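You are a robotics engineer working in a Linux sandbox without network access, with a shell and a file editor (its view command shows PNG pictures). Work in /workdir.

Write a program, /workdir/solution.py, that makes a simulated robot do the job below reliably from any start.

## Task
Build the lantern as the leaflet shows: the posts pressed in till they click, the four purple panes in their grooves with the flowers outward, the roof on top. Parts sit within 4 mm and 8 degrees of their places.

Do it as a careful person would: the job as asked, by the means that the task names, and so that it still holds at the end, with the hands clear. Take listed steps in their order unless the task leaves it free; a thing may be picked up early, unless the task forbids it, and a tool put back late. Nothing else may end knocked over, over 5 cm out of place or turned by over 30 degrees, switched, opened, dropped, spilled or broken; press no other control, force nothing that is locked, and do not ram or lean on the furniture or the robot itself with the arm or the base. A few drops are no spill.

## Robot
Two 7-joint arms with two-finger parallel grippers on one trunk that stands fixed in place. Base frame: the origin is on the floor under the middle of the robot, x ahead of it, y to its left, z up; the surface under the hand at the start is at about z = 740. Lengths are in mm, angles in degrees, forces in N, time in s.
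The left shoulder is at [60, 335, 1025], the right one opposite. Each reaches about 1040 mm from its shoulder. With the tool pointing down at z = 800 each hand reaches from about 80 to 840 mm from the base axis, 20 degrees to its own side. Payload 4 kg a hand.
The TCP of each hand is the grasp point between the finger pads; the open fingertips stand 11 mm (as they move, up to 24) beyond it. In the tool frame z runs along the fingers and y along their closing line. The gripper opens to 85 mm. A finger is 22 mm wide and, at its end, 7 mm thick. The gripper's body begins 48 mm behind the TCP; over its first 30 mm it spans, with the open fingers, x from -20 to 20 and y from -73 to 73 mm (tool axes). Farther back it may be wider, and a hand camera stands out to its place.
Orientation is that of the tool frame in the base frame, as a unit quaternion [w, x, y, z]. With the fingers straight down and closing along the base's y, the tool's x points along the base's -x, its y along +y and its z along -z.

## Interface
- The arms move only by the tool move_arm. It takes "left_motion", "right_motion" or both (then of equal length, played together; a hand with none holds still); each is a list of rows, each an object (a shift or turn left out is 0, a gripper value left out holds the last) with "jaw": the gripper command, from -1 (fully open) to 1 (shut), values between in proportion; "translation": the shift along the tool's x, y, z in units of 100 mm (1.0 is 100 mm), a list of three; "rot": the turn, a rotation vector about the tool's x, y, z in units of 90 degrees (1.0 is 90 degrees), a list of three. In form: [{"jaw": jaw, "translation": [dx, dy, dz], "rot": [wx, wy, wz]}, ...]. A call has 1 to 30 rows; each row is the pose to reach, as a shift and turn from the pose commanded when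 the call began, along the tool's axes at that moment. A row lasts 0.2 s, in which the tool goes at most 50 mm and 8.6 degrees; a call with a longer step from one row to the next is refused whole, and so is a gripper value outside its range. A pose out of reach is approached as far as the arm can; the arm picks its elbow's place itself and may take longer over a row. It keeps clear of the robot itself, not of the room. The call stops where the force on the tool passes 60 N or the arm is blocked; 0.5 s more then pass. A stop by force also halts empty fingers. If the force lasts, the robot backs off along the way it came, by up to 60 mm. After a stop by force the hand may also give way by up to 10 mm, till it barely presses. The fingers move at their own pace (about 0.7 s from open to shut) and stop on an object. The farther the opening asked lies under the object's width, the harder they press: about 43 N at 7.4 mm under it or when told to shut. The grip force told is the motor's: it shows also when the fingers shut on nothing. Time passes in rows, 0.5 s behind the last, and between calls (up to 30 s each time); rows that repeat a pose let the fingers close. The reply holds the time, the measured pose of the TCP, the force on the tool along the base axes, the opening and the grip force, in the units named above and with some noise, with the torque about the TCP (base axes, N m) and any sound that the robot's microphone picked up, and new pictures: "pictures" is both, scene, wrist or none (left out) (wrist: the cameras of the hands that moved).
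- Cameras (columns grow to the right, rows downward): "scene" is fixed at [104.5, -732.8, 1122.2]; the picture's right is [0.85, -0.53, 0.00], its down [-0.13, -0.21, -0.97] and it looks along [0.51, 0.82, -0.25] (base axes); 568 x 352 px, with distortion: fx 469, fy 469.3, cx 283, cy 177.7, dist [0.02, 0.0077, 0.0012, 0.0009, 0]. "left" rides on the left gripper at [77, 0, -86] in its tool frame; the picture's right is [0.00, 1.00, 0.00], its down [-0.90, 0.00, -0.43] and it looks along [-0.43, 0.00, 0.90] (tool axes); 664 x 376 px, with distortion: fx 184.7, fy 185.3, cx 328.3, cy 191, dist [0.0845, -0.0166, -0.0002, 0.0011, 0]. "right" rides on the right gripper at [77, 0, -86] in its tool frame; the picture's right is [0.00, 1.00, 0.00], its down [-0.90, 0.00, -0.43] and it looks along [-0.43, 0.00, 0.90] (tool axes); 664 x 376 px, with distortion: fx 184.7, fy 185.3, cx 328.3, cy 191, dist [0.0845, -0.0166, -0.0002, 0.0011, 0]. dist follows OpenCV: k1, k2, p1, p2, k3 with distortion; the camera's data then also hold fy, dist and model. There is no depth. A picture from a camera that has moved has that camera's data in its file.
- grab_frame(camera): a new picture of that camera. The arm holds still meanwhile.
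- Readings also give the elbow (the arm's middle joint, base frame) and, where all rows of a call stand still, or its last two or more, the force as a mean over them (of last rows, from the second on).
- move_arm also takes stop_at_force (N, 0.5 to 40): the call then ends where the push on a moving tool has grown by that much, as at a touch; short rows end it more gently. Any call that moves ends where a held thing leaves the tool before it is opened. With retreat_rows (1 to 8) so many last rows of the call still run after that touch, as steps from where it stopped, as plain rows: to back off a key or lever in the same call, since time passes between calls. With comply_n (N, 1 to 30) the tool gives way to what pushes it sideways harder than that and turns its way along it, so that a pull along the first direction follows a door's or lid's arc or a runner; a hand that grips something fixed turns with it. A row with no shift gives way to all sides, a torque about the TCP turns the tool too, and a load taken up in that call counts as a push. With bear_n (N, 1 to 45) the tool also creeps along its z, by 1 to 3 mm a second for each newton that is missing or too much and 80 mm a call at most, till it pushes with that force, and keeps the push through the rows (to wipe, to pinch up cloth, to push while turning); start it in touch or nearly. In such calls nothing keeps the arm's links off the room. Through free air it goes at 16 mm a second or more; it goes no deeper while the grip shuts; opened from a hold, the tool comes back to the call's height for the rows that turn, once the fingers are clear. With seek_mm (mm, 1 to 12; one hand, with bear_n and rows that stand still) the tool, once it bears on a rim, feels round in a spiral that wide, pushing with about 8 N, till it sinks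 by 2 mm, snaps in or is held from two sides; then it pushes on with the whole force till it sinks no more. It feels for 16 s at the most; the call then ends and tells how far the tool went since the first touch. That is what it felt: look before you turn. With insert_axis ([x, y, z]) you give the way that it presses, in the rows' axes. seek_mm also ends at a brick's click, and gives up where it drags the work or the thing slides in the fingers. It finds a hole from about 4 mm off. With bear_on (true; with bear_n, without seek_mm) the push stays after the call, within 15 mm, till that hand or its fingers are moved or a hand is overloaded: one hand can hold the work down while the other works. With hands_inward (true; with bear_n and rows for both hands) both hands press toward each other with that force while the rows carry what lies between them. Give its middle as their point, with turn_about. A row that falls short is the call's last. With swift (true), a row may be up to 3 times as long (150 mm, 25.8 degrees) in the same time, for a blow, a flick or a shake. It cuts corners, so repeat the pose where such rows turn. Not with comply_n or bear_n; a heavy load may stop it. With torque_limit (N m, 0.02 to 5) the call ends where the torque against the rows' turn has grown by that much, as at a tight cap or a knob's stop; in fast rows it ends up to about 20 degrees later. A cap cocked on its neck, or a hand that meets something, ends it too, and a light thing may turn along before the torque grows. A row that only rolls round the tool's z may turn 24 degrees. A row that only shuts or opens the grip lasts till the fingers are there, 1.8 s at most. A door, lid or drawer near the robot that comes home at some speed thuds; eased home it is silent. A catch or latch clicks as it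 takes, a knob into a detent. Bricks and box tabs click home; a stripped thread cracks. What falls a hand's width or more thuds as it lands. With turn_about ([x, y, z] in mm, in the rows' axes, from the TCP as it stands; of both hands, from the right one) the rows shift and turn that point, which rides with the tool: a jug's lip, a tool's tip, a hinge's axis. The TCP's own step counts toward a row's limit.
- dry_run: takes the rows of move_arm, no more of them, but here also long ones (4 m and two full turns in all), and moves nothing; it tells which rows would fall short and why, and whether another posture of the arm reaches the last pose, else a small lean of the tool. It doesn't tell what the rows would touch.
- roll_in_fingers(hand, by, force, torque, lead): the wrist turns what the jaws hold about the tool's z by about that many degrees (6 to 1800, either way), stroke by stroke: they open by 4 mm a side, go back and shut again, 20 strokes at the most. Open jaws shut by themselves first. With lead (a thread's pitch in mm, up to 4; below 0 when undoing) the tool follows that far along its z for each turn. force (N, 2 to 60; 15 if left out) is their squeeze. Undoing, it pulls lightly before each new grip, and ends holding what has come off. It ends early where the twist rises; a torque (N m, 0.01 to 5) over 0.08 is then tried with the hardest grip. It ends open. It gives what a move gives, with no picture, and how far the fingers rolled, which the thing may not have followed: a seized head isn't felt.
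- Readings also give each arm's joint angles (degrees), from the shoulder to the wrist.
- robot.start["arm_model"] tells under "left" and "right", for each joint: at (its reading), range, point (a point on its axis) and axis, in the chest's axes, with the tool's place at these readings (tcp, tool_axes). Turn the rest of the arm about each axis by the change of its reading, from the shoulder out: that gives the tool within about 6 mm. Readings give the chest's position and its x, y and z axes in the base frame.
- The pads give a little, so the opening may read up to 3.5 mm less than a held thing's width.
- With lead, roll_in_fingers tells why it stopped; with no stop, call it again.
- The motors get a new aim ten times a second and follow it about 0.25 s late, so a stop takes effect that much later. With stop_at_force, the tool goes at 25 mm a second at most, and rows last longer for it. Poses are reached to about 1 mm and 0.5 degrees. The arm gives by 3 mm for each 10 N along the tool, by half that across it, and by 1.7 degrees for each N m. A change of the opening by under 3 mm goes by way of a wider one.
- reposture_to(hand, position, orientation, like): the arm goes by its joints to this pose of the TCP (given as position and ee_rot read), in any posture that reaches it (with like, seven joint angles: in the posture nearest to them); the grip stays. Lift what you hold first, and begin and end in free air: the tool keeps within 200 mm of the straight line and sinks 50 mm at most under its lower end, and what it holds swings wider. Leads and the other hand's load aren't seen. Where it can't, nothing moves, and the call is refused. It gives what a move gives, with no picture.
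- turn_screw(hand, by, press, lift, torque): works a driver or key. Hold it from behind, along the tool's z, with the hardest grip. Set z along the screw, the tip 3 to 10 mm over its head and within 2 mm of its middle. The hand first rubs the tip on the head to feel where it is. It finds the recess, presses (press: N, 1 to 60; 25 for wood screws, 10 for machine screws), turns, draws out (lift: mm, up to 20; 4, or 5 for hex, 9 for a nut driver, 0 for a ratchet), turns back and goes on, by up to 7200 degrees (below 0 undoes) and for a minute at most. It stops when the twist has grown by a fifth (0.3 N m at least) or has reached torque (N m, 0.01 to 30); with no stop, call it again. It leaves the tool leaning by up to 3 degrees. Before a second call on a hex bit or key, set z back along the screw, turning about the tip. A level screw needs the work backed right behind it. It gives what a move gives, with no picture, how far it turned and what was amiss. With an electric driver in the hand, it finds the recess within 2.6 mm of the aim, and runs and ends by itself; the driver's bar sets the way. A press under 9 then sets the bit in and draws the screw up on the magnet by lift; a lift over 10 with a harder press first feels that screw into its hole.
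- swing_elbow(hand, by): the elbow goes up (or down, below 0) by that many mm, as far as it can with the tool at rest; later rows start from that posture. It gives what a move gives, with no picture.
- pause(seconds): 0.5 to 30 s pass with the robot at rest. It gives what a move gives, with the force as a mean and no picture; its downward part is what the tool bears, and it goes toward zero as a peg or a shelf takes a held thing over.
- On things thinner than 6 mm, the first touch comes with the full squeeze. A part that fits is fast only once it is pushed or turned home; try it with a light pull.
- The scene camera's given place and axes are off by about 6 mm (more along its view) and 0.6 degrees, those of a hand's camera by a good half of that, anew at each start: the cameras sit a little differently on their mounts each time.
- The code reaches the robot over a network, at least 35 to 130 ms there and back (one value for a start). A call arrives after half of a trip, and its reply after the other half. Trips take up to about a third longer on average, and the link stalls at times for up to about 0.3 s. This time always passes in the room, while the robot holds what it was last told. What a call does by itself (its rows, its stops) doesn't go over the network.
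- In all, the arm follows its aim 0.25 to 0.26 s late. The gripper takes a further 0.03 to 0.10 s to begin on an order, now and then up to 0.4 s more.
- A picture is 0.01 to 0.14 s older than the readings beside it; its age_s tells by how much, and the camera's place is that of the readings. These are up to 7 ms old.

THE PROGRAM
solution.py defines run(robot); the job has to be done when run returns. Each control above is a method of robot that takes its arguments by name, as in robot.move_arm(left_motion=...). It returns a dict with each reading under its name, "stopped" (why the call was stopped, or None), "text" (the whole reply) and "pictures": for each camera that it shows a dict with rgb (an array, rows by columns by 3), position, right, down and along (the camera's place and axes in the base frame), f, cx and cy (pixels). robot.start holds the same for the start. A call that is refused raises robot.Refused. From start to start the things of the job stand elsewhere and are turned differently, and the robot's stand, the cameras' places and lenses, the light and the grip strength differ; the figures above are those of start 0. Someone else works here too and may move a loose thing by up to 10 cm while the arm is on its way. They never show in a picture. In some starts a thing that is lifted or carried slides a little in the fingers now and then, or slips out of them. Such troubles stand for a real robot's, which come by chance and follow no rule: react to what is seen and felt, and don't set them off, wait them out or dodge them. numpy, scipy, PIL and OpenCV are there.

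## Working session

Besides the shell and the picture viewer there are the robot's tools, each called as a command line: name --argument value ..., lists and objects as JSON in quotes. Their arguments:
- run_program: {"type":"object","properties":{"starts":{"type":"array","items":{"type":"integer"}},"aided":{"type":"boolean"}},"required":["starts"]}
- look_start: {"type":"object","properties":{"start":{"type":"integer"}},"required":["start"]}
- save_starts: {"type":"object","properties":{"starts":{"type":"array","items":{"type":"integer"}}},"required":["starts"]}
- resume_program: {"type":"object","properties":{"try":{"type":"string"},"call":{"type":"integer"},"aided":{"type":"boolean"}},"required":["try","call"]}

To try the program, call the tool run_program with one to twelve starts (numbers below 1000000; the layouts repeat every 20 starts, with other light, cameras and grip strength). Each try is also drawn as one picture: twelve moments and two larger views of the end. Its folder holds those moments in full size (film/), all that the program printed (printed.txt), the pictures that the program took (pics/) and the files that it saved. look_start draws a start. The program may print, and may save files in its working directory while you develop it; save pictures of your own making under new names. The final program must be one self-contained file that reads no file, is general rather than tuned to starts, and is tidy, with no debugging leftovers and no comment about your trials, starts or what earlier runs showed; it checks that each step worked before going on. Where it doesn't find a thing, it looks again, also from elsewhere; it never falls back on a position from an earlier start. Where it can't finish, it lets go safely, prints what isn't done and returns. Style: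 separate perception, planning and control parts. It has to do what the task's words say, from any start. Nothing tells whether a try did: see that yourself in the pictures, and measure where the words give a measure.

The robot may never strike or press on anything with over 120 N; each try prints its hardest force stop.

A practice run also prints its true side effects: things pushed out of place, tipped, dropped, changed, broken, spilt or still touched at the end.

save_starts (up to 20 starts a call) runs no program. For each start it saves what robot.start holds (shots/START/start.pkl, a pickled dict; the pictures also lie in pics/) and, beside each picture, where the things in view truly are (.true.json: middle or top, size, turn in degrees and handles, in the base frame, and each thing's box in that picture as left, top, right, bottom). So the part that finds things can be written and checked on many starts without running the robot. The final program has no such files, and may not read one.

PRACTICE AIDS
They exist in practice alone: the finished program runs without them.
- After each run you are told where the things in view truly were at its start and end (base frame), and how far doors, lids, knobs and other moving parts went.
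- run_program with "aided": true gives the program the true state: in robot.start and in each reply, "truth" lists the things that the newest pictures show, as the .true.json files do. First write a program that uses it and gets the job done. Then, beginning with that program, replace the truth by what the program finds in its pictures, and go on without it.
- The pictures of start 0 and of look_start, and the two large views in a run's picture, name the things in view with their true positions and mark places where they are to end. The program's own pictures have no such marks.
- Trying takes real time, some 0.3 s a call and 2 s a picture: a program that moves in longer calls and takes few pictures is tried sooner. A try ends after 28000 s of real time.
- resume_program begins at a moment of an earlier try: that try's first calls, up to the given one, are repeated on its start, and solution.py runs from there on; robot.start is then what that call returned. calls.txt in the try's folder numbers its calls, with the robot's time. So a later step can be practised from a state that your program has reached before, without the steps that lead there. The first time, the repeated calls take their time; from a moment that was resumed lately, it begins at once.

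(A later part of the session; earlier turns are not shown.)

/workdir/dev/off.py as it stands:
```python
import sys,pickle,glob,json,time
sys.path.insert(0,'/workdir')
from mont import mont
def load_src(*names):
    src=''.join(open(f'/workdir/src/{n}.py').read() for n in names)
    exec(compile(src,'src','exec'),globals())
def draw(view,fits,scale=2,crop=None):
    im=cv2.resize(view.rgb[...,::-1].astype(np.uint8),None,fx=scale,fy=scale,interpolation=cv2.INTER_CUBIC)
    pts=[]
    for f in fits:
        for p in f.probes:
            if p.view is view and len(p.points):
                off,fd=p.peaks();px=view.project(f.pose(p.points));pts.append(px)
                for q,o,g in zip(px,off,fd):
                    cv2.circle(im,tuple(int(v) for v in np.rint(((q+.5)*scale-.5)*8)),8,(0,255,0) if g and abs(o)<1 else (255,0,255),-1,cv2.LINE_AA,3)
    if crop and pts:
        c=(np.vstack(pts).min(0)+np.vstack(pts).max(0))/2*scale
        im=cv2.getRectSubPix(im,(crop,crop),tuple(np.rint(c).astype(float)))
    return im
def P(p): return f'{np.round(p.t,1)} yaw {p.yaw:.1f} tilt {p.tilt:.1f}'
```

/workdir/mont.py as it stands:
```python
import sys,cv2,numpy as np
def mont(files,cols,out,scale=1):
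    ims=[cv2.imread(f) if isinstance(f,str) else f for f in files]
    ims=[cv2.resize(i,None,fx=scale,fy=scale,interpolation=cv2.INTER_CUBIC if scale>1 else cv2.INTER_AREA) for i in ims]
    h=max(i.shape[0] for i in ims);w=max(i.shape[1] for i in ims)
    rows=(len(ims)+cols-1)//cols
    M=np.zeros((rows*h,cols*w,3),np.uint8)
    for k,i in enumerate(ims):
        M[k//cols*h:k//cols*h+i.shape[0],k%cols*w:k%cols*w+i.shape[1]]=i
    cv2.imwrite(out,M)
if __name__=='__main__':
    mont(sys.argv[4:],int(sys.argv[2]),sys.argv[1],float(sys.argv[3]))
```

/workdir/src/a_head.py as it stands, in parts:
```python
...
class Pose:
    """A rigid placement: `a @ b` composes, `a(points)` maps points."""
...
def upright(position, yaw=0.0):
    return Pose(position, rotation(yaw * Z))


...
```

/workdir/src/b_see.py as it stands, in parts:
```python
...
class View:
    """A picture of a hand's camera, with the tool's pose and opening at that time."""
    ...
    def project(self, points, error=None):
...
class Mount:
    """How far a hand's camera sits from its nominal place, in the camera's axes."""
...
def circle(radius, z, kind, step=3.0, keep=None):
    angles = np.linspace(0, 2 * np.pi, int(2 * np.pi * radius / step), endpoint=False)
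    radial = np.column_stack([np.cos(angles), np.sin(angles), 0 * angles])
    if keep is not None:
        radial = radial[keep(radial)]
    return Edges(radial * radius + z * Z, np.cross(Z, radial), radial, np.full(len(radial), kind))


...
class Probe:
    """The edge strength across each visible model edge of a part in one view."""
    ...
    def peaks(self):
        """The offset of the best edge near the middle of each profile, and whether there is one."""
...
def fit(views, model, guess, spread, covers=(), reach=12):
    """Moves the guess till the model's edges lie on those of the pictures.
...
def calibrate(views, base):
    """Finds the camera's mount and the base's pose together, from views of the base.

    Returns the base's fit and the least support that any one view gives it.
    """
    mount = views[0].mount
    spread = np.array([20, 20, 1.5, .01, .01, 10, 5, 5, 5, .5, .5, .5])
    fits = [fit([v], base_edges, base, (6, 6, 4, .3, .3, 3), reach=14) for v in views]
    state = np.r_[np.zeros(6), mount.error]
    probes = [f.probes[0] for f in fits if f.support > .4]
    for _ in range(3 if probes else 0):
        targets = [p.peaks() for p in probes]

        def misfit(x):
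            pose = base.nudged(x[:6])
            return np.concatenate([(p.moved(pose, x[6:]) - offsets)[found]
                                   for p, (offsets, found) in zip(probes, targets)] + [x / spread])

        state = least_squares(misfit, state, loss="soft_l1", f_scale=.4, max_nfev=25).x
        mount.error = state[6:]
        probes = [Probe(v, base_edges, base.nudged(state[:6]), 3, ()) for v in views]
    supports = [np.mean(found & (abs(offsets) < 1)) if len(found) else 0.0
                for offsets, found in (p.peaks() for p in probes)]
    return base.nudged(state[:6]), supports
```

```bash
cd /workdir; sed -e 's/stopped in row \([0-9]*\) ([a-z]* hand): the force on the tool changed.*/TOUCH \1/' runs/007_start0/printed.txt | sed -n 10,175p | cut -c1-130
```

```text
[16 50] left ([542.   14.2 759.2] y-49.0 t0.0) [-0.16  2.54 -5.01 -0.11  0.07  0.01] [0.   0.62 0.95 0.93 0.87 0.86]
[18 59] post ([414.4 373.4 884.2] y83.1 t0.1) 0.92
[22 64] grip ([413.7 372.7 872.6] y-96.9 t179.7) F [-0.05  0.02  0.08] w 18.2 None
[23 65]  held ([ -0.5  -0.2 -11.6] y180.0 t179.9) [-0.1   0.05  0.03] 0.89
[24 67] lift ([412.9 371.9 896.4] y-96.9 t179.7) F [-0.02 -0.21 -0.04] w 18.2 None
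[24 67]  held ([  0.3  -0.1 -12.1] y179.8 t179.8) [-0.11  0.17  0.24] 0.86
[25 72]  held ([  0.7  -0.1 -12.6] y179.6 t179.9) [0.01 0.09 0.37] 0.93
[25 72]  base ([542.1  14.5 759.2] y-49.1 t0.0) 0.86 227
[30 78]  settled [ 0.47 -0.51 14.71]
   >> 31 ['heard: snap'] 
[31 81]  feel ([634.9   8.9 869.5] y-139.8 t180.0) F [-1.   0.3  3.4] w 18.2 None
[31 81]  rel [ 0.97  0.29 -1.09] False
[33 84]  base ([542.5  14.5 759.2] y-49.1 t0.0) 0.82 224
[33 84]  post in base ([ 64.8  64.6 125.4] y-0.5 t0.1) 1.0
[34 88] post ([405.2 298.3 884.1] y83.7 t0.1) 0.97
[37 92] grip ([405.7 297.8 872.7] y-96.3 t179.8) F [-0.29  0.17  0.08] w 18.0 None
[38 93]  held ([ -0.4  -0.1 -11.5] y179.7 t179.8) [0.2  0.12 0.29] 0.92
[39 95] lift ([406.1 298.3 897.7] y-96.3 t179.8) F [-0.39  0.05 -0.11] w 18.0 None
[39 95]  held ([  0.3  -0.1 -11.8] y179.7 t179.7) [0.26 0.05 0.35] 0.83
[40 100]  held ([  0.8  -0.2 -12.1] y179.5 t179.7) [ 0.26 -0.04  0.46] 0.92
[40 100]  base ([543.2  14.8 759.2] y-49.1 t0.0) 0.95 119
[42 102]  settled [ 0.15  0.28 14.98]
[43 105]  feel ([537.3 -76.1 870.8] y-139.8 t179.7) F [-0.5  0.2  2.9] w 18.0 None
[43 105]  rel [ 0.05 -0.22 -0.32] False
   >> 44 ['heard: snap'] 
[44 107]  feel2 ([536.8 -76.  869.5] y-139.8 t179.7) F [-1.7  1.5 12.7] w 18.0 None
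[44 107]  rel [-0.45 -0.12 -1.62] False
[46 111]  base ([542.8  14.8 759.2] y-49.3 t0.0) 0.98 131
[46 111]  post in base ([ 64.9 -64.8 125.1] y-0.2 t0.1) 0.99
[47 115] post ([488.5 364.3 884.2] y83.9 t0.0) 0.96
[50 119] grip ([488.2 364.2 871.9] y-96.0 t179.8) F [ 0.01  0.18 -0.12] w 17.8 None
[51 120]  held ([  0.2  -0.2 -12.3] y-180.0 t179.8) [ 0.14 -0.11 -0.01] 0.89
[52 122] lift ([488.8 363.5 895.8] y-96.0 t179.8) F [-0.1   0.01  0.01] w 17.8 None
[52 122]  held ([  0.9  -0.2 -12.6] y179.9 t179.8) [ 0.13 -0.11  0.14] 0.93
[53 126]  held ([  1.2  -0.1 -13. ] y179.8 t179.8) [ 0.12 -0.13  0.18] 0.92
[53 126]  base ([542.2  14.5 759.2] y-49.1 t0.0) 0.93 187
[58 131]  settled [ 0.65  0.18 14.41]
   >> 59 ['heard: snap'] 
[59 134]  feel ([550.2 107.  869. ] y-139.4 t179.7) F [-1.2 -0.9  5.7] w 17.8 None
[59 134]  rel [ 0.55  0.38 -1.19] False
[61 138]  base ([542.3  15.2 759.2] y-49.2 t0.0) 0.93 182
[61 138]  post in base ([-64.2  64.3 124.6] y-0.3 t0.2) 0.99
[62 141] post ([479.9 290.1 884.1] y83.8 t0.1) 0.89
[66 146] grip ([480.1 291.3 872.5] y-96.0 t179.9) F [-0.05  0.16 -0.11] w 18.1 None
[67 148]  held ([  1.4  -0.1 -11.7] y-179.9 t179.8) [ 0.16 -0.18 -0.09] 0.87
[68 150] lift ([480.6 292.4 898.8] y-96.0 t179.9) F [-0.18 -0.3  -0.38] w 18.1 None
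[68 150]  held ([  2.2  -0.2 -11.8] y-180.0 t179.8) [ 0.19 -0.08 -0.04] 0.91
[69 154]  held ([  3.3  -0.2 -12.3] y-180.0 t179.6) [ 0.21 -0.35 -0.02] 0.92
[69 154]  base ([543.   14.9 759.2] y-49.0 t0.0) 1.0 86
[72 157]  settled [ 0.08  0.09 14.49]
   >> 73 ['heard: snap'] 
[73 160]  feel ([453.6  24.2 869.3] y-138.5 t179.5) F [ 0.5 -0.7  4.1] w 18.1 None
[73 160]  rel [-0.42  0.79 -1.61] False
[75 164]  base ([542.5  15.1 759.2] y-49.3 t0.0) 0.98 120
[75 164]  post in base ([-64.4 -64.9 125.4] y0.3 t0.1) 0.98
[76 166] battery candle ([383.6 111.6 740. ] y40.0 t1.3) 0.96
[79 171] grip ([383.7 111.4 769.1] y-140.1 t179.7) F [-0.33 -0.08  0.01] w 36.8 None
[80 172]  held ([ 0.7 -0.2 27.1] y179.9 t179.8) [-0.17  0.11  0.12] 0.76
[81 176]  held ([ 1.2 -0.3 26.5] y179.9 t179.8) [-0.15  0.1   0.12] 0.72
[81 176]  base ([542.3  15.4 759.2] y-49.2 t0.0) 0.88 131
[85 181]  settled [ 0.2  -0.29  9.23]
   >> 86 [] TOUCH 11
[86 184]  feel ([544.   15.7 787.2] y-139.3 t179.7) F [-0.1  0.1  0.6] w 36.8 TOUCH 11
[86 184]  rel [ 1.   -0.59  1.53] True
[88 187]  base ([542.2  15.  759.2] y-49.3 t0.0) 1.0 142
[88 187]  in base ([0.5 1.4 0. ] y0.0 t2.1) 1.0
[89 192] amber shade ([611.  491.6 748.5] y100.0 t0.6) 0.83
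[92 197] grip ([611.9 491.4 798.7] y-79.9 t180.0) F [ 0.   -0.09 -0.06] w 52.5 None
[93 198]  held ([-1.   0.1 49.8] y-179.9 t179.9) [ 0.    0.12 -0.14] 0.75
[94 204]  held ([ 0.4  1.  47. ] y-179.9 t178.8) [-0.24 -1.2  -0.14] 0.9
[94 204]  base ([542.3  15.2 759.2] y-49.2 t0.0) 0.8 143
[97 207]  settled [0.19 0.13 8.27]
   >> 98 [] TOUCH 7
[98 209]  feel ([543.9  15.4 809.1] y-139.3 t178.7) F [0.4 0.4 0.9] w 52.5 TOUCH 7
[98 209]  rel [-0.21  0.23  2.97] True
[100 213]  base ([542.4  15.  759.2] y-49.2 t0.0) 1.0 148
[100 213]  in base ([ 0.8  2.3 -3.5] y-0.0 t0.2) 0.81
[103 221] pane ([ 433.2 -230.   811.6] y82.3 t0.4) 0.94
[108 228] grip ([ 433.5 -229.9  856.8] y82.5 t179.7) F [ 0.74 -0.28 -0.05] w 1.0 None
[111 236]  base ([546.2  14.7 759.2] y-50.2 t0.0) 0.77 167
[116 242]  settled [ 0.03 -0.56 90.01]
   >> 117 [] TOUCH 8
[117 244]  feel ([596.4  56.4 939. ] y-50.2 t179.5) F [-0.6  1.2 -1.1] w 1.0 TOUCH 8
[117 244]  rel [ 0.53  0.34 74.61] True
[119 247]  base ([547.5  14.8 759.2] y-49.3 t0.0) 0.75 162
[120 251] pane ([ 498.4 -268.8  811.5] y82.4 t0.5) 0.95
[124 256] grip ([ 498.8 -268.8  856.7] y-97.5 t179.8) F [ 0.39 -0.28  0.1 ] w 1.3 None
[127 265]  base ([548.   15.7 759.2] y-49.8 t0.0) 0.71 171
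[133 272]  settled [ 0.44 -0.02 90.18]
[134 276]  feel ([589.4 -33.6 908.1] y40.3 t179.6) F [ 0.4 -0.9 -0.3] w 1.3 None
[134 276]  rel [-0.26  0.18 43.68] False
[135 278]  feel ([589.4 -33.7 871.6] y40.3 t179.6) F [ 0.5 -0.4 -0.5] w 1.3 None
[135 278]  rel [-0.26  0.08  7.18] False
   >> 136 [] TOUCH 10
[136 281]  feel ([589.8 -33.3 862.6] y40.4 t179.6) F [-0.2 -0.9  0.4] w 1.3 TOUCH 10
[136 281]  rel [ 0.14  0.48 -1.82] True
[138 284]  base ([551.4  14.7 759.2] y-49.3 t0.0) 0.79 170
[139 287] pane ([ 571.7 -248.8  811.5] y82.4 t0.0) 0.92
[143 292] grip ([ 572.3 -248.9  856.9] y82.0 t179.6) F [ 0.01 -0.03  0.05] w 1.5 None
[145 298]  base ([556.8   7.7 759.2] y-48.7 t0.0) 0.64 168
[151 305]  settled [-0.67 -0.02 89.49]
[152 309]  feel ([514.5  56.8 908.6] y41.4 t179.6) F [ 0.9  0.9 -0.1] w 1.5 None
[152 309]  rel [ 0.33  0.38 43.99] False
[153 311]  feel ([513.9  57.  871. ] y41.4 t179.6) F [ 0.2 -0.3 -0.3] w 1.5 None
[153 311]  rel [-0.27  0.58  6.39] False
   >> 154 [] TOUCH 10
[154 314]  feel ([514.5  56.9 862.9] y41.4 t179.6) F [-0.6  0.7  0.3] w 1.5 TOUCH 10
[154 314]  rel [ 0.33  0.48 -1.71] True
[156 317]  base ([550.6  15.5 759.2] y-49.2 t0.0) 0.57 183
[157 320] pane ([ 637.5 -287.8  811.4] y82.3 t0.0) 0.95
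[161 326] grip ([ 637.8 -288.6  856.1] y82.1 t179.8) F [0.4  0.02 0.11] w 1.3 None
[163 332]  base ([562.4  11.4 759.2] y-50.9 t0.0) 0.36 156
[166 335]  settled [-0.13 -0.25 89.39]
[167 339]  feel ([512.7 -31.5 906.7] y129.2 t179.7) F [-0.5  0.4 -1.1] w 1.3 None
[167 339]  rel [-0.03 -1.45 42.79] False
[168 341]  feel ([511.8 -31.4 868.8] y129.2 t179.7) F [-1.   0.2  0. ] w 1.3 None
[168 341]  rel [-0.93 -1.35  4.89] False
   >> 169 [] TOUCH 10
[169 344]  feel ([512.6 -31.2 861.8] y129.2 t179.8) F [-0.1 -1.   0.6] w 1.3 TOUCH 10
[169 344]  rel [-0.13 -1.15 -2.11] True
[171 347]  base ([574.4  17.1 759.2] y-51.5 t0.0) 0.33 157
[173 356] roof ([643.2 266.6 748.7] y84.8 t0.1) 0.83
[177 361] grip ([643.6 266.4 798.7] y-94.9 t179.8) F [ 0.18 -0.11  0.19] w 25.0 None
[178 363]  held ([-0.5  0.1 50.3] y-179.8 t179.6) [-0.39  0.01 -0.23] 0.93
[179 367]  base ([567.2  30.6 759.2] y-52.1 t0.0) 0.3 80
[180 369]  held ([-0.5  0.2 50.4] y-179.7 t179.4) [-0.58  0.05 -0.29] 0.86
[182 371]  settled [-0.1   0.4  12.61]
   >> 183 [] TOUCH 9
[183 374]  feel ([567.5  31.1 939.8] y-141.7 t179.3) F [-1.1  0.9  0. ] w 25.0 TOUCH 9
[183 374]  rel [0.2  1.4  6.21] True
[185 377]  in base ([ -0.6   0.8 128.5] y0.2 t4.1) 0.87
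calls 186 wall 292 cpu 6
```

View /workdir/runs/007_start0/film.png

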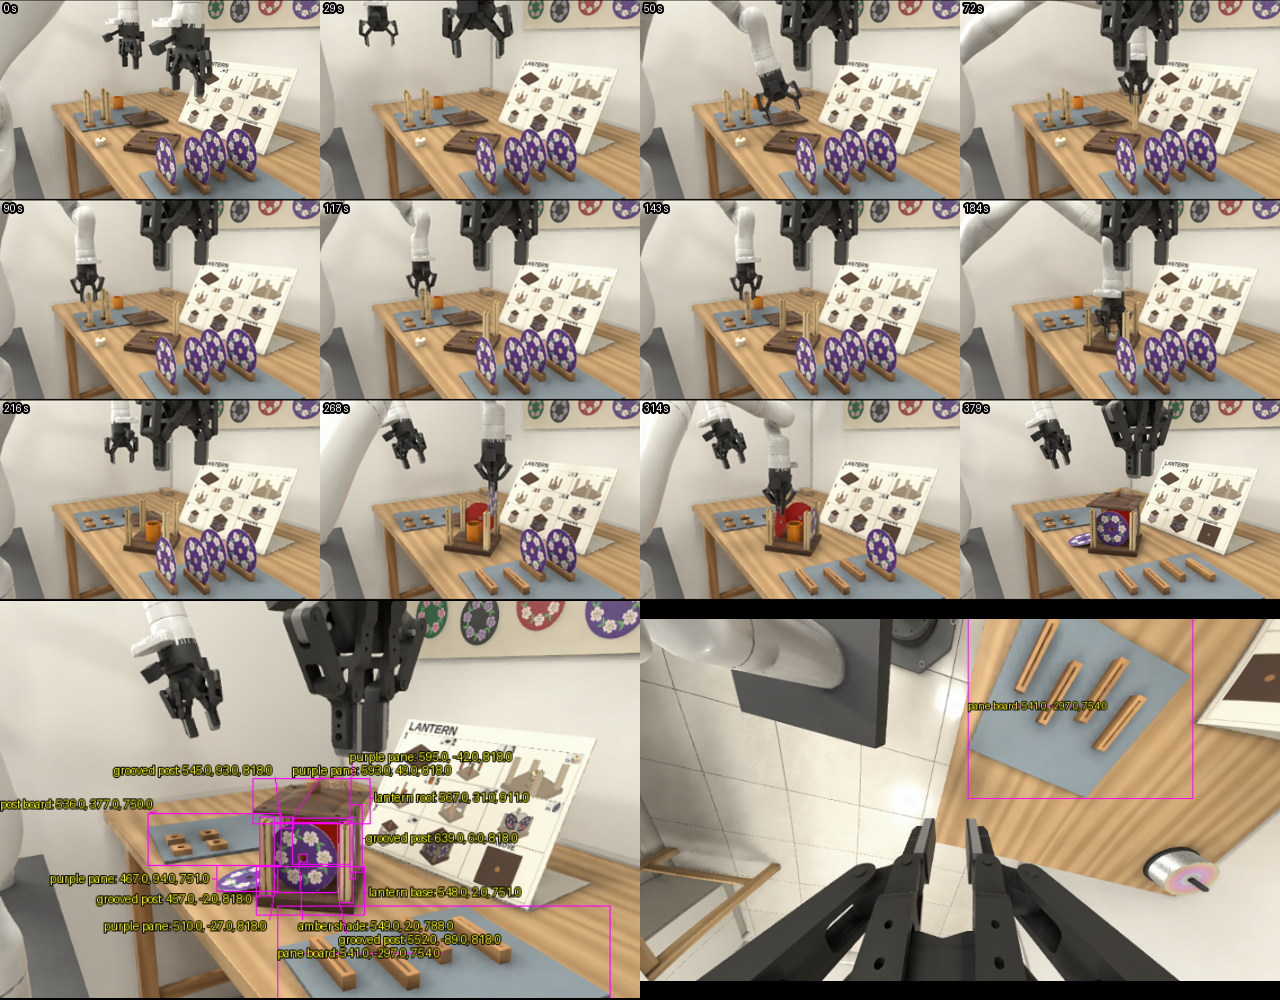

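```bash
cd /workdir; sed -e 's/stopped in row \([0-9]*\) ([a-z]* hand): the force on the tool changed.*/TOUCH \1/' runs/007_start4/printed.txt | grep -v '>> [0-9]* \[\] TOUCH' | grep -v -e ' lift ' -e settled | sed -n 6,125p | cut -c1-110
```

```text
[8 24] right ([515.5 -31.4 757.5] y-100.7 t0.0) [ 5.09  0.07  1.02  0.14  0.05 -0.26] [1.   0.92 0.76 0.98 0.9
[14 43] cal ([511.2   3.5 864. ] y-148.4 t162.0) [23.8, 35.2, -17.0, 99.3, 17.7, 29.7, 98.9]
[15 47] cal ([496.9  -7.5 866.7] y-48.8 t179.8) [42.9, 42.2, 9.6, 78.8, -7.5, 59.7, 16.9]
[16 51] cal ([474.  -34.2 861.3] y61.0 t161.9) [65.8, 36.8, 36.1, 102.1, -38.5, 33.6, -70.1]
[16 51] left ([515.6 -31.1 757.4] y-100.6 t0.0) [-0.78 -0.67  6.6   0.05 -0.06 -0.05] [0.   0.86 1.   0.93 0.9
[18 58] post ([466.8 228.1 884. ] y87.5 t0.0) 0.9
[21 62] grip ([466.6 228.6 872.8] y-92.8 t179.8) F [ 0.1   0.11 -0.17] w 18.1 None
[22 63]  held ([  0.7   0.2 -11.1] y179.6 t179.8) [-0.18 -0.13  0.44] 0.84
[23 65]  held ([  0.4   0.2 -10.8] y179.4 t179.7) [-0.22 -0.16  0.65] 0.89
[24 70]  held ([  0.8   0.3 -11.3] y179.2 t179.8) [-0.14 -0.08  0.76] 0.95
[24 70]  base ([515.7 -30.8 757.4] y-100.6 t0.0) 0.93 117
   >> 27 ['heard: snap'] 
[27 75]  feel ([ 565.6 -104.4  870. ] y-101.8 t179.7) F [-1.8  1.1  3.2] w 18.1 None
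[27 75]  rel [-2.14  1.16 -0.1 ] False
[29 78]  base ([514.8 -29.8 757.4] y-101.0 t0.0) 0.9 161
[29 78]  post in base ([ 64.8  64.1 125.3] y0.0 t0.2) 0.99
[30 81] post ([462.7 153.4 884.1] y87.2 t0.1) 0.91
[33 85] grip ([462.5 152.5 872.9] y-92.4 t180.0) F [-0.05 -0.16  0.28] w 18.1 None
[34 86]  held ([ -0.9   0.1 -11.2] y-179.9 t179.8) [-0.15 -0.1  -0.07] 0.89
[35 88]  held ([ -0.7   0.2 -10.7] y179.8 t179.8) [-0.17  0.08  0.25] 0.93
[36 92]  held ([ -0.6   0.2 -11.1] y179.7 t179.8) [-0.11  0.21  0.33] 0.96
[36 92]  base ([514.5 -29.8 757.4] y-100.9 t0.0) 0.77 171
   >> 42 ['heard: snap'] 
[42 100]  feel ([590.7  20.3 869.9] y-101.3 t179.8) F [-1.7  3.   4.2] w 18.1 None
[42 100]  rel [ 0.38 -0.54 -0.36] False
[44 103]  base ([515.3 -30.4 757.4] y-101.2 t0.0) 0.8 203
[44 103]  post in base ([-64.8  64.  124.5] y0.2 t0.1) 0.97
[45 106] post ([541.3 223.8 884.1] y87.3 t0.1) 0.94
[49 111] grip ([541.4 224.5 870.9] y-92.6 t179.5) F [0.14 0.04 0.09] w 17.8 None
[50 112]  held ([  0.7   0.2 -13.2] y179.8 t179.7) [-0.26 -0.18  0.23] 0.93
[51 114]  held ([  0.8   0.2 -13. ] y179.5 t179.8) [-0.16 -0.15  0.52] 0.87
[52 118]  held ([  1.    0.2 -13.2] y179.5 t179.8) [-0.17 -0.03  0.48] 0.95
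[52 118]  base ([514.9 -29.6 757.4] y-101.1 t0.0) 1.0 93
   >> 54 ['heard: snap'] TOUCH 14
[54 123]  feel ([440.  -79.6 868.2] y-101.7 t179.7) F [-0.7 -1.5  0.9] w 17.8 TOUCH 14
[54 123]  rel [0.69 0.11 0.02] True
[56 126]  base ([516.  -29.6 757.4] y-101.2 t0.0) 1.0 135
[56 126]  post in base ([ 64.6 -65.  125.1] y0.3 t0.1) 1.0
[57 128] post ([537.4 149.2 884. ] y87.7 t0.1) 0.86
[60 132] grip ([537.4 149.6 871.4] y-92.3 t179.8) F [ 0.18  0.05 -0.11] w 18.4 None
[61 133]  held ([  0.6   0.  -12.6] y179.8 t179.8) [-0.17  0.16  0.24] 0.86
[62 135]  held ([  0.6   0.1 -12. ] y179.5 t179.7) [-0.19  0.23  0.55] 0.95
[63 138]  held ([ -0.    0.2 -11.3] y179.3 t179.9) [-0.07  0.04  0.75] 0.76
[63 138]  base ([515.5 -30.  757.4] y-101.4 t0.0) 0.98 132
   >> 69 ['heard: snap'] TOUCH 13
[69 147]  feel ([465.7  46.7 870.8] y-102.3 t179.9) F [0.  0.6 0.5] w 18.3 TOUCH 13
[69 147]  rel [0.74 0.57 0.68] True
[71 150]  base ([516.1 -30.2 757.4] y-101.4 t0.0) 1.0 163
[71 150]  post in base ([-64.8 -64.8 124. ] y-0.0 t0.2) 0.86
[72 154] battery candle ([544.6 454.9 738.9] y90.0 t2.8) 0.94
[75 158] grip ([545.4 454.7 767.7] y-90.2 t179.6) F [ 0.19 -0.01  0.12] w 36.4 None
[76 160]  held ([ 0.8  0.1 27.9] y179.8 t179.5) [0.22 0.45 0.16] 0.79
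[77 165]  held ([ 1.1 -0.  27.6] y179.8 t179.4) [0.21 0.52 0.16] 0.78
[77 165]  base ([516.1 -30.2 757.4] y-101.3 t0.0) 0.86 136
[81 171]  feel ([516.2 -29.3 786.2] y-101.6 t179.3) F [-0.3  0.1  0.5] w 36.4 TOUCH 9
[81 171]  rel [0.02 0.01 1.25] True
[83 174]  base ([516.  -30.5 757.4] y-101.3 t0.0) 1.0 148
[83 174]  in base ([-1.3  0.1 -0.9] y-0.0 t1.7) 1.0
[84 177] amber shade ([625.8 123.2 747.4] y60.0 t0.5) 0.94
[87 181] grip ([626.2 123.7 797.2] y-120.1 t179.9) F [-0.23 -0.06  0.04] w 52.7 None
[88 183]  held ([ 0.2 -0.2 51. ] y179.9 t179.7) [-0.2  -0.18  0.1 ] 0.78
[89 187]  held ([-0.4 -0.1 50.5] y179.9 t179.3) [-0.25 -0.7   0.1 ] 0.73
[89 187]  base ([516.  -30.3 757.4] y-101.3 t0.0) 0.79 152
[96 195]  feel ([517.6 -30.3 812.5] y-101.8 t179.2) F [0.3 0.2 0. ] w 52.7 TOUCH 7
[96 195]  rel [ 1.46 -0.13  4.59] True
[98 198]  base ([516.2 -30.4 757.4] y-101.2 t0.0) 0.92 153
[98 198]  in base ([-1.5 -0.3 -4.1] y0.0 t0.5) 0.84
[102 212] pane ([ 496.4 -254.7  811.9] y75.3 t0.4) 0.92
[107 218] grip ([ 496.4 -254.2  856.7] y-105.0 t179.7) F [-0.14  0.08  0.11] w 1.1 None
[110 229]  base ([516.2 -30.6 757.4] y-101.7 t0.0) 0.68 172
[115 237]  feel ([578.8 -45.4 906.3] y78.3 t180.0) F [-0.4  0.6 -0.4] w 1.1 None
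[115 237]  rel [-0.65 -1.43 44.17] False
[116 240]  feel ([578.9 -45.5 868.4] y78.3 t179.8) F [0.2 1.2 0.8] w 1.1 None
[116 240]  rel [-0.55 -1.53  6.27] False
[117 242]  feel ([579.1 -45.4 862.7] y78.3 t180.0) F [-0.2  0.7  0.2] w 1.1 TOUCH 8
[117 242]  rel [-0.35 -1.43  0.57] True
[119 245]  base ([516.5 -28.4 757.4] y-100.5 t0.0) 0.75 155
[120 248] pane ([ 556.3 -302.4  811.9] y75.4 t0.0) 0.95
[125 254] grip ([ 556.3 -301.6  856.7] y75.6 t180.0) F [ 0.   -0.24 -0.09] w 1.2 None
[128 262]  base ([516.7 -30.2 757.4] y-101.9 t0.0) 0.63 158
[133 270]  feel ([528.4  33.1 907.8] y-11.8 t180.0) F [ 0.8 -0.4  0.8] w 1.2 None
[133 270]  rel [-2.38  0.13 45.59] False
[134 273]  feel ([528.8  33.5 869.7] y-11.8 t179.9) F [ 0.  -1.6 -0.3] w 1.2 None
[134 273]  rel [-1.98  0.53  7.49] False
[135 275]  feel ([529.3  33.3 862.8] y-11.8 t179.6) F [ 0.4 -0.1  0.2] w 1.2 TOUCH 10
[135 275]  rel [-1.48  0.33  0.59] True
[137 278]  base ([517.1 -29.4 757.4] y-102.0 t0.0) 0.98 150
[138 283] pane ([ 631.4 -290.7  811.7] y75.4 t0.1) 0.98
[143 289] grip ([ 632.3 -290.7  856.1] y75.4 t179.7) F [-0.08  0.21  0.35] w 1.2 None
[146 298]  base ([518.8 -19.8 757.4] y-102.3 t0.0) 0.51 169
[149 304]  feel ([505.8 -84.8 908.2] y167.5 t179.7) F [-0.5  1.2 -0.3] w 1.2 None
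[149 304]  rel [ 1.05 -1.86 46.43] False
[150 306]  feel ([505.9 -83.9 869. ] y167.5 t179.6) F [-0.1  0.2  0.4] w 1.2 None
[150 306]  rel [ 1.15 -0.96  7.23] False
[151 309]  feel ([506.2 -83.9 862.2] y167.5 t179.6) F [-0.1 -0.3  0.2] w 1.2 TOUCH 9
[151 309]  rel [ 1.45 -0.96  0.43] True
[153 312]  base ([521.6  -9.8 757.4] y-102.7 t0.0) 0.47 159
[154 316] pane ([ 691.4 -337.7  811.9] y75.4 t0.2) 0.95
[158 322] grip ([ 690.9 -337.7  855.8] y75.6 t179.5) F [0.04 0.19 0.12] w 1.5 None
[160 328]  base ([529.  -14.  757.4] y-106.1 t0.0) 0.52 157
[163 334]  feel ([465.1   5.2 909.4] y73.6 t179.8) F [-1.1  0.7  3.8] w 1.5 None
[163 334]  rel [-1.84  1.   48.09] False
[164 335]  feel ([464.9   4.8 907.5] y73.6 t179.6) F [-0.4  0.2 -1.2] w 1.5 TOUCH 3
[164 335]  rel [-2.04  0.6  46.19] True
[166 338]  base ([520.2 -15.4 757.4] y-111.9 t0.0) 0.55 184
[168 346] roof ([706.7 311.6 746.4] y88.8 t0.2) 0.85
[172 351] grip ([706.7 311.4 796.1] y-91.5 t179.7) F [ 0.07 -0.05  0.18] w 25.0 None
[173 353]  held ([-0.5  0.1 49.9] y179.7 t179.6) [-0.37  0.13  0.25] 0.93
[174 357]  base ([516.7 -11.1 757.4] y-122.0 t0.0) 0.38 71
[175 359]  held ([-0.6 -0.5 49. ] y179.6 t179.0) [-0.73  0.71  0.4 ] 0.7
[180 365]  feel ([516.5 -12.3 939.7] y-122.8 t178.9) F [-0.8  0.  -1.3] w 24.6 TOUCH 6
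[180 365]  rel [ 0.35 -0.2   9.37] True
[182 368]  in base ([  0.2   0.7 121.9] y-2.0 t2.1) 0.17
calls 183 wall 293 cpu 6
```

```bash
cd /workdir; cat > dev/tl.py <<'E'
import pickle,sys,numpy as np
# timeline of true moves
log=pickle.load(open(sys.argv[1]+'/log.pkl','rb'));names=sys.argv[2].split(',')
last={}
for i,(m,kw,o) in enumerate(log):
    if not isinstance(o,dict): continue
    for n in names:
        ts=[t for t in o.get('truth') or [] if n in t['name']]
        if not ts: continue
        cur=sorted((tuple(t['centre']),t['yaw'],t['tilt']) for t in ts)
        new=[c for c in cur if not any(np.linalg.norm(np.array(c[0])-l[0])<2.5 and abs(c[1]-l[1])<2.5 for l in last.get(n,[]))]
        if new: print(i,o.get('time'),n,new,'L',o['left_position'],'R',o['right_position'])
        last[n]=last.get(n,[])+new
E
timeout 100 python3 dev/tl.py runs/007_start4 base | cut -c1-200;  timeout 100 python3 dev/tl.py runs/007_start0 base | cut -c1-200
```

```text
0 0.0 base [((515.0, -31.0, 751.0), -101.0, 0)] L [445.2, 114.9, 1078.7] R [449.9, -305.1, 1036.7]
160 327.7 base [((514.0, -19.0, 751.0), -108.0, 0)] L [388.0, 168.4, 1018.5] R [459.8, 4.2, 960.7]
162 330.0 base [((521.0, -17.0, 751.0), -111.0, 0)] L [388.0, 168.5, 1018.5] R [467.2, 4.3, 951.1]
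175 359.1 base [((641.0, -75.0, 751.0), -127.0, 0)] L [517.2, -12.9, 960.1] R [338.4, -421.6, 1083.0]
181 366.6 base [((644.0, -78.0, 751.0), -126.0, 0)] L [516.5, -12.3, 939.8] R [338.4, -421.6, 1082.9]
0 0.0 base [((542.0, 14.0, 751.0), -49.0, 0)] L [522.9, 147.8, 1008.6] R [487.4, -241.0, 991.6]
117 244.0 base [((545.0, 15.0, 751.0), -49.0, 0)] L [410.4, 217.1, 1020.2] R [596.4, 56.4, 939.0]
165 334.1 base [((547.0, 11.0, 751.0), -47.0, 0)] L [410.4, 217.1, 1020.2] R [513.2, -28.1, 955.1]
167 339.0 base [((548.0, 2.0, 751.0), -43.0, 0)] L [410.4, 217.1, 1020.1] R [512.7, -31.5, 906.7]
```

```bash
cd /workdir; cat > dev/pics.py <<'E'
import pickle,sys,cv2,numpy as np
sys.path.insert(0,'/workdir')
from mont import mont
# usage: run out cols scale idx...   (idx may be a:b)
log=pickle.load(open(sys.argv[1]+'/log.pkl','rb'))
ims=[]
idx=[]
for a in sys.argv[5:]:
    idx+=list(range(*map(int,a.split(':')))) if ':' in a else [int(a)]
for i in idx:
    o=log[i][2]
    if isinstance(o,dict):
      for c,p in (o.get('pictures') or {}).items():
        im=cv2.imdecode(p['rgb'],1)[...,::-1].copy()
        cv2.putText(im,f'{i}{c[0]}',(4,16),0,.55,(0,0,255),2);ims.append(im)
mont(ims,int(sys.argv[3]),sys.argv[2],float(sys.argv[4]))
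E
timeout 100 python3 dev/pics.py runs/007_start4 v/a.png 2 1 102 108 110 119 146 153
```

```text
(no output)
```

View /workdir/v/a.png

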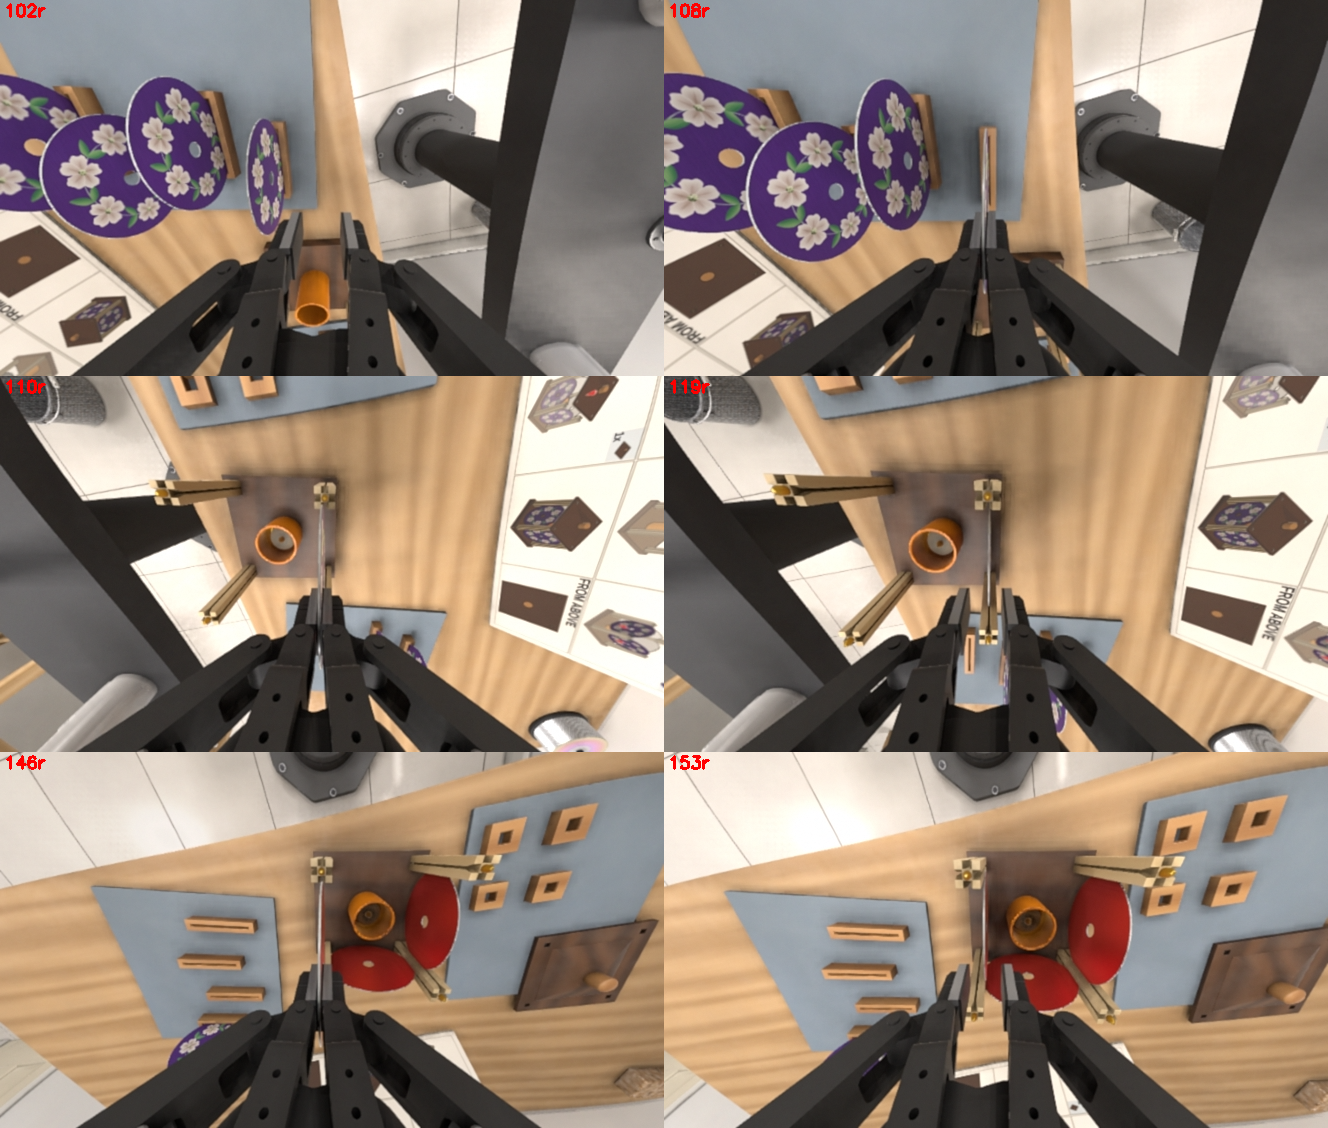

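```bash
cd /workdir; cat >> dev/off.py <<'E'
def load_log(run):
    return pickle.load(open(f'/workdir/runs/{run}/log.pkl','rb'))
def views_of(log,mounts):
    V={}
    for i,(m,kw,o) in enumerate(log):
        if i and isinstance(o,dict):
            for c,p in (o.get('pictures') or {}).items():
                if c in mounts:
                    p=dict(p,rgb=cv2.imdecode(p['rgb'],1))
                    v=View(p,np.array(o[c+'_position']),o[c+'_width'],mounts[c]);v.side=c;v.i=i;v.truth=o.get('truth');V[i]=v
    return V
def tr(log,name,i=0): return [t for t in log[i][2]['truth'] if name in t['name']]
E
sed -i 's/spread = np.array(\[20, 20, 1.5, .01, .01, 10, 5, 5, 5, .5, .5, .5\])/spread = np.array([20, 20, .05, .01, .01, 10, 5, 5, 5, .5, .5, .5])/' src/b_see.py
cat > dev/t2.py <<'E'
exec(open('/workdir/dev/off.py').read())
load_src('a_head','b_see')
np.set_printoptions(precision=2,suppress=True,linewidth=200)
ims=[]
for run in ('007_start0','007_start4'):
    log=load_log(run);M={'left':Mount(),'right':Mount()};V=views_of(log,M)
    b=tr(log,'base')[0];base=upright([*b['centre'][:2],758],b['yaw'])
    for side,idx in (('right',range(3,9)),('left',range(11,17))):
        bb,sup=calibrate([V[i] for i in idx],base);print(side,P(bb),M[side].error,np.array(sup))
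    pickle.dump(({k:m.error for k,m in M.items()},bb.t,bb.yaw),open(f'dev/cal_{run}.pkl','wb'))
    LV=[V[i] for i in range(11,19) if i in V]
    for t in tr(log,'grooved'):
        f=fit(LV,post_edges,upright([*t['centre'][:2],884],t['yaw']),(3,3,3,.01,.01,3));print(t['centre'],t['yaw'],P(f.pose),round(f.support,2))
    for t in tr(log,'candle'):
        f=fit(list(v for v in V.values() if v.side=='left' and v.i<77-4*(run[-1]=='4')),candle_edges,upright([*t['centre'][:2],t['foot_top_z'][0]],t['yaw']),(3,3,3,.01,.01,.01));print(t['centre'],t['yaw'],P(f.pose),round(f.support,2))
    for t in tr(log,'shade'):
        f=fit(list(v for v in V.values() if v.side=='left' and v.i<90-5*(run[-1]=='4')),shade_edges,upright([*t['centre'][:2],t['foot_top_z'][0]],t['yaw']),(3,3,3,.01,.01,.01));print(t['centre'],t['yaw'],P(f.pose),round(f.support,2))
    for t in tr(log,'roof'):
        f=fit(list(v for v in V.values() if v.side=='left' and v.i<174-5*(run[-1]=='4')),roof_edges,upright([*t['centre'][:2],t['foot_top_z'][0]],t['yaw']),(3,3,3,.01,.01,3));print(t['centre'],t['yaw'],P(f.pose),round(f.support,2))
E
timeout 300 python3 dev/t2.py; timeout 100 python3 dev/pics.py runs/007_start0 v/a.png 2 1 80 81 93 94 173 178 179 180
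```

```text
right [542.2  13.9 757.7] yaw -48.8 tilt 0.0 [ 4.29  2.61  3.18 -0.29  0.13 -0.28] [0.89 1.   0.76 0.94 0.82 0.96]
left [542.2  14.1 758. ] yaw -48.9 tilt 0.0 [ 0.    1.87 -3.96 -0.13  0.03 -0.04] [0.   0.62 0.95 0.92 0.89 0.86]
[414.0, 372.0, 821.0] -97.0 [414.3 371.8 885.8] yaw -97.0 tilt 0.0 0.87
[405.0, 297.0, 821.0] -97.0 [405.2 297.6 885.7] yaw -96.5 tilt 0.0 0.88
[489.0, 363.0, 821.0] -97.0 [489.  363.  884.9] yaw -96.7 tilt 0.0 0.82
[480.0, 288.0, 821.0] -97.0 [479.8 288.6 885.1] yaw -95.3 tilt 0.0 0.87
[382.0, 110.0, 760.0] -68.0 [382.6 110.8 741.5] yaw -68.0 tilt 0.0 0.62
[611.0, 491.0, 778.0] 146.0 [611.  491.1 748.1] yaw 146.0 tilt 0.0 0.69
[643.0, 267.0, 771.0] -5.0 [643.8 266.3 745.9] yaw -5.3 tilt 0.0 0.85
right [515.4 -31.5 758. ] yaw -100.7 tilt 0.0 [ 5.15  0.31  0.59  0.14  0.04 -0.28] [1.   0.92 0.76 0.98 0.98 0.95]
left [515.5 -31.  758. ] yaw -100.6 tilt 0.0 [-0.85 -0.35  6.12  0.06 -0.04 -0.04] [0.   0.86 1.   0.93 0.96 0.75]
[467.0, 228.0, 821.0] -93.0 [466.6 228.3 884. ] yaw -91.7 tilt 0.0 0.81
[463.0, 153.0, 821.0] -93.0 [462.4 152.9 884. ] yaw -93.4 tilt 0.0 0.87
[541.0, 224.0, 821.0] -93.0 [542.3 224.4 883.9] yaw -92.7 tilt 0.0 0.91
[537.0, 149.0, 821.0] -93.0 [538.  149.  884.3] yaw -93.1 tilt 0.0 0.96
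[545.0, 453.0, 760.0] 22.0 [545.1 453.5 741.6] yaw 22.0 tilt 0.0 0.76
[625.0, 123.0, 778.0] 49.0 [625.5 123.3 747.4] yaw 49.0 tilt 0.0 0.81
[707.0, 312.0, 771.0] 179.0 [707.  312.4 746.2] yaw 178.7 tilt 0.0 0.85
```

View /workdir/v/a.png

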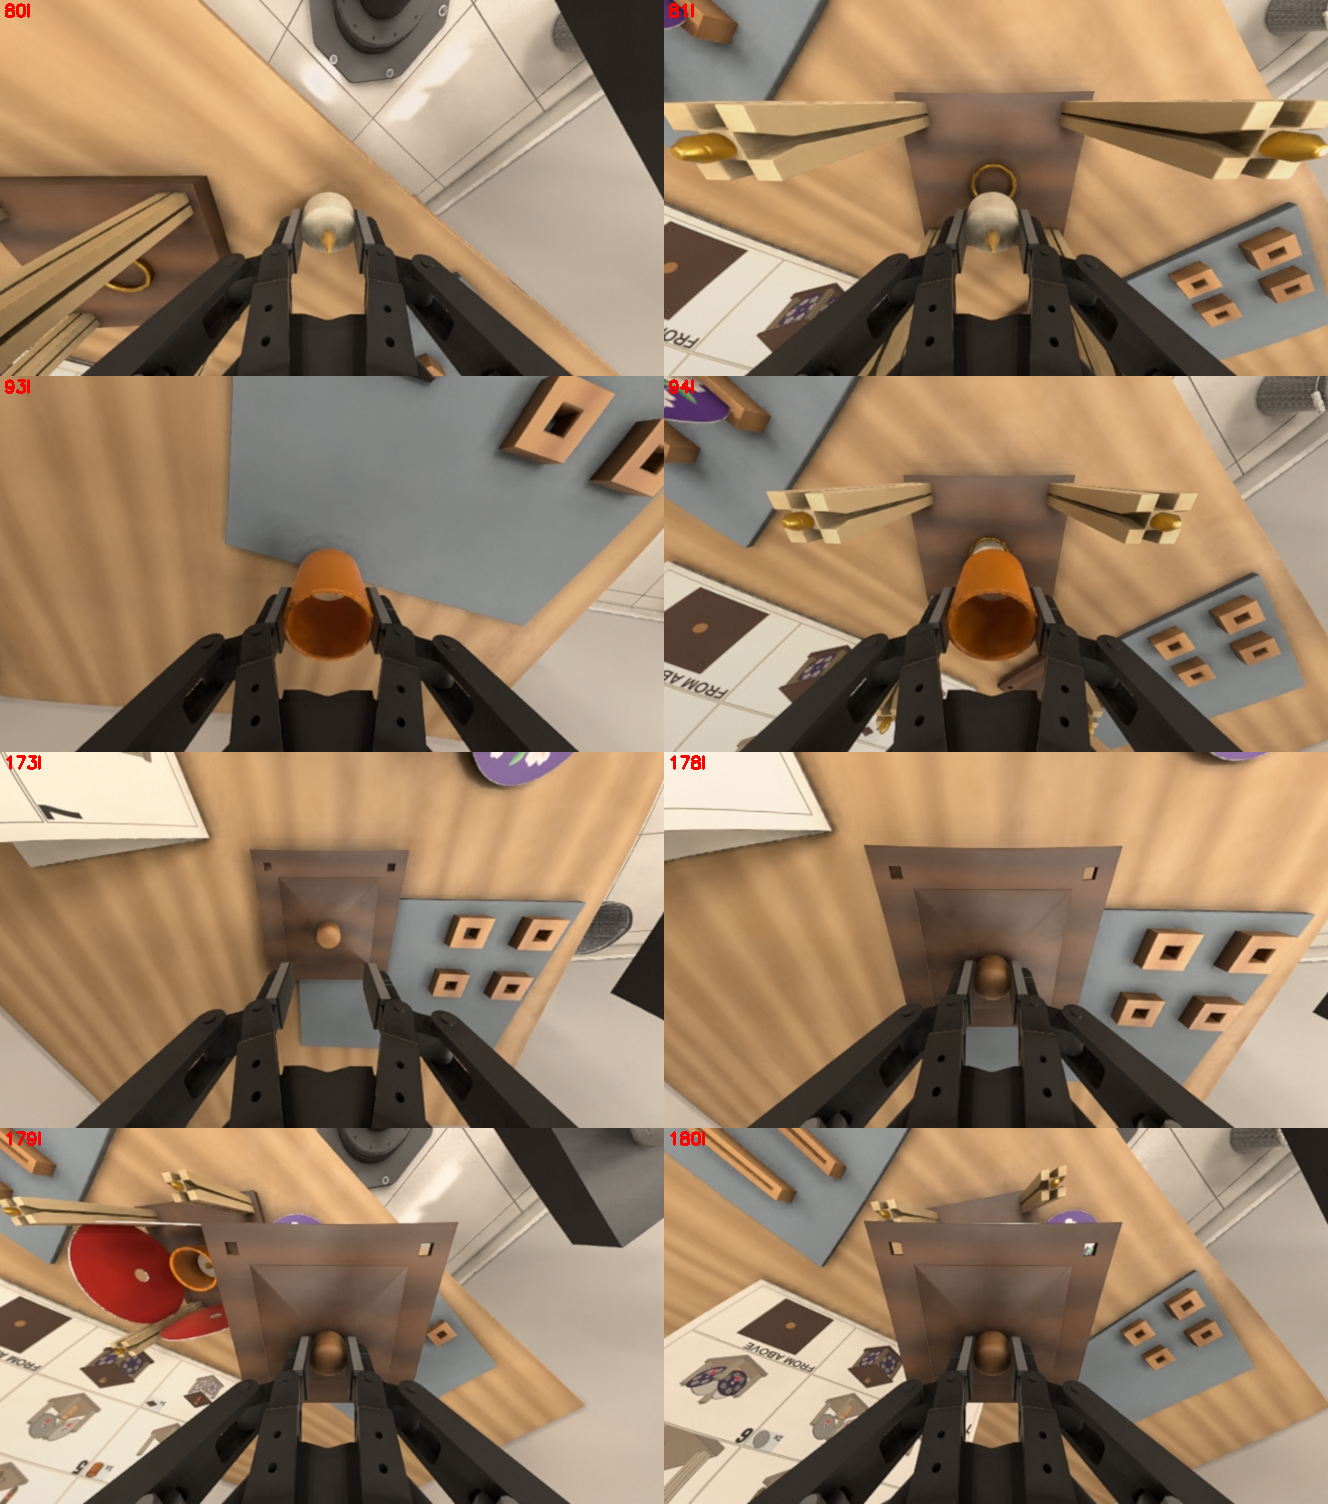

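```bash
cd /workdir; cat >> dev/off.py <<'E'
def calibrated(run):
    log=load_log(run);e,t,y=pickle.load(open(f'/workdir/dev/cal_{run}.pkl','rb'))
    M={'left':Mount(),'right':Mount()}
    for k in M: M[k].error=e[k]
    return log,views_of(log,M),upright(t,y)
def overlay(view,model,pose,half=50,scale=5,covers=(),centre=None):
    p=Probe(view,model,pose,3,covers)
    c=np.rint(view.project(pose(centre)) if centre is not None else (p.pixels.min(0)+p.pixels.max(0))/2)
    im=cv2.getRectSubPix(view.rgb[...,::-1].astype(np.uint8),(2*half+1,2*half+1),tuple(c))
    im=cv2.resize(im,None,fx=scale,fy=scale,interpolation=cv2.INTER_CUBIC)
    off,fd=p.peaks()
    for q,o,g in zip(p.pixels,off,fd):
        q=(q-c+half+.5)*scale-.5
        cv2.circle(im,tuple(int(v) for v in np.rint(q*8)),10,(0,255,0) if g and abs(o)<1 else (255,0,255),-1,cv2.LINE_AA,3)
    return im
E
cat > dev/t3.py <<'E'
exec(open('/workdir/dev/off.py').read())
load_src('a_head','b_see')
log,V,base=calibrated('007_start0')
sh=upright([611,491.1,748]);ca=upright([382.6,110.8,740]);ro=upright([643.5,266.5,746],-5.3)
ims=[overlay(V[89],shade_edges,sh,40),overlay(V[100],shade_edges,base,40),overlay(V[76],candle_edges,ca,40),overlay(V[88],candle_edges,base,40),overlay(V[173],roof_edges,ro,40,centre=[0,0,30]),overlay(V[15],roof_edges,ro,40,centre=[0,0,30]),
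 overlay(V[81],post_edges,base@Pose([-64.7,64.7,124]),40,centre=[0,0,0]),overlay(V[88],post_edges,base@Pose([-64.7,-64.7,124]),40,centre=[0,0,0]),overlay(V[111],post_edges,base@Pose([-64.7,64.7,124]),40,centre=[0,0,0])]
mont(ims,3,'v/a.png')
E
timeout 300 python3 dev/t3.py
```

```text
(no output)
```

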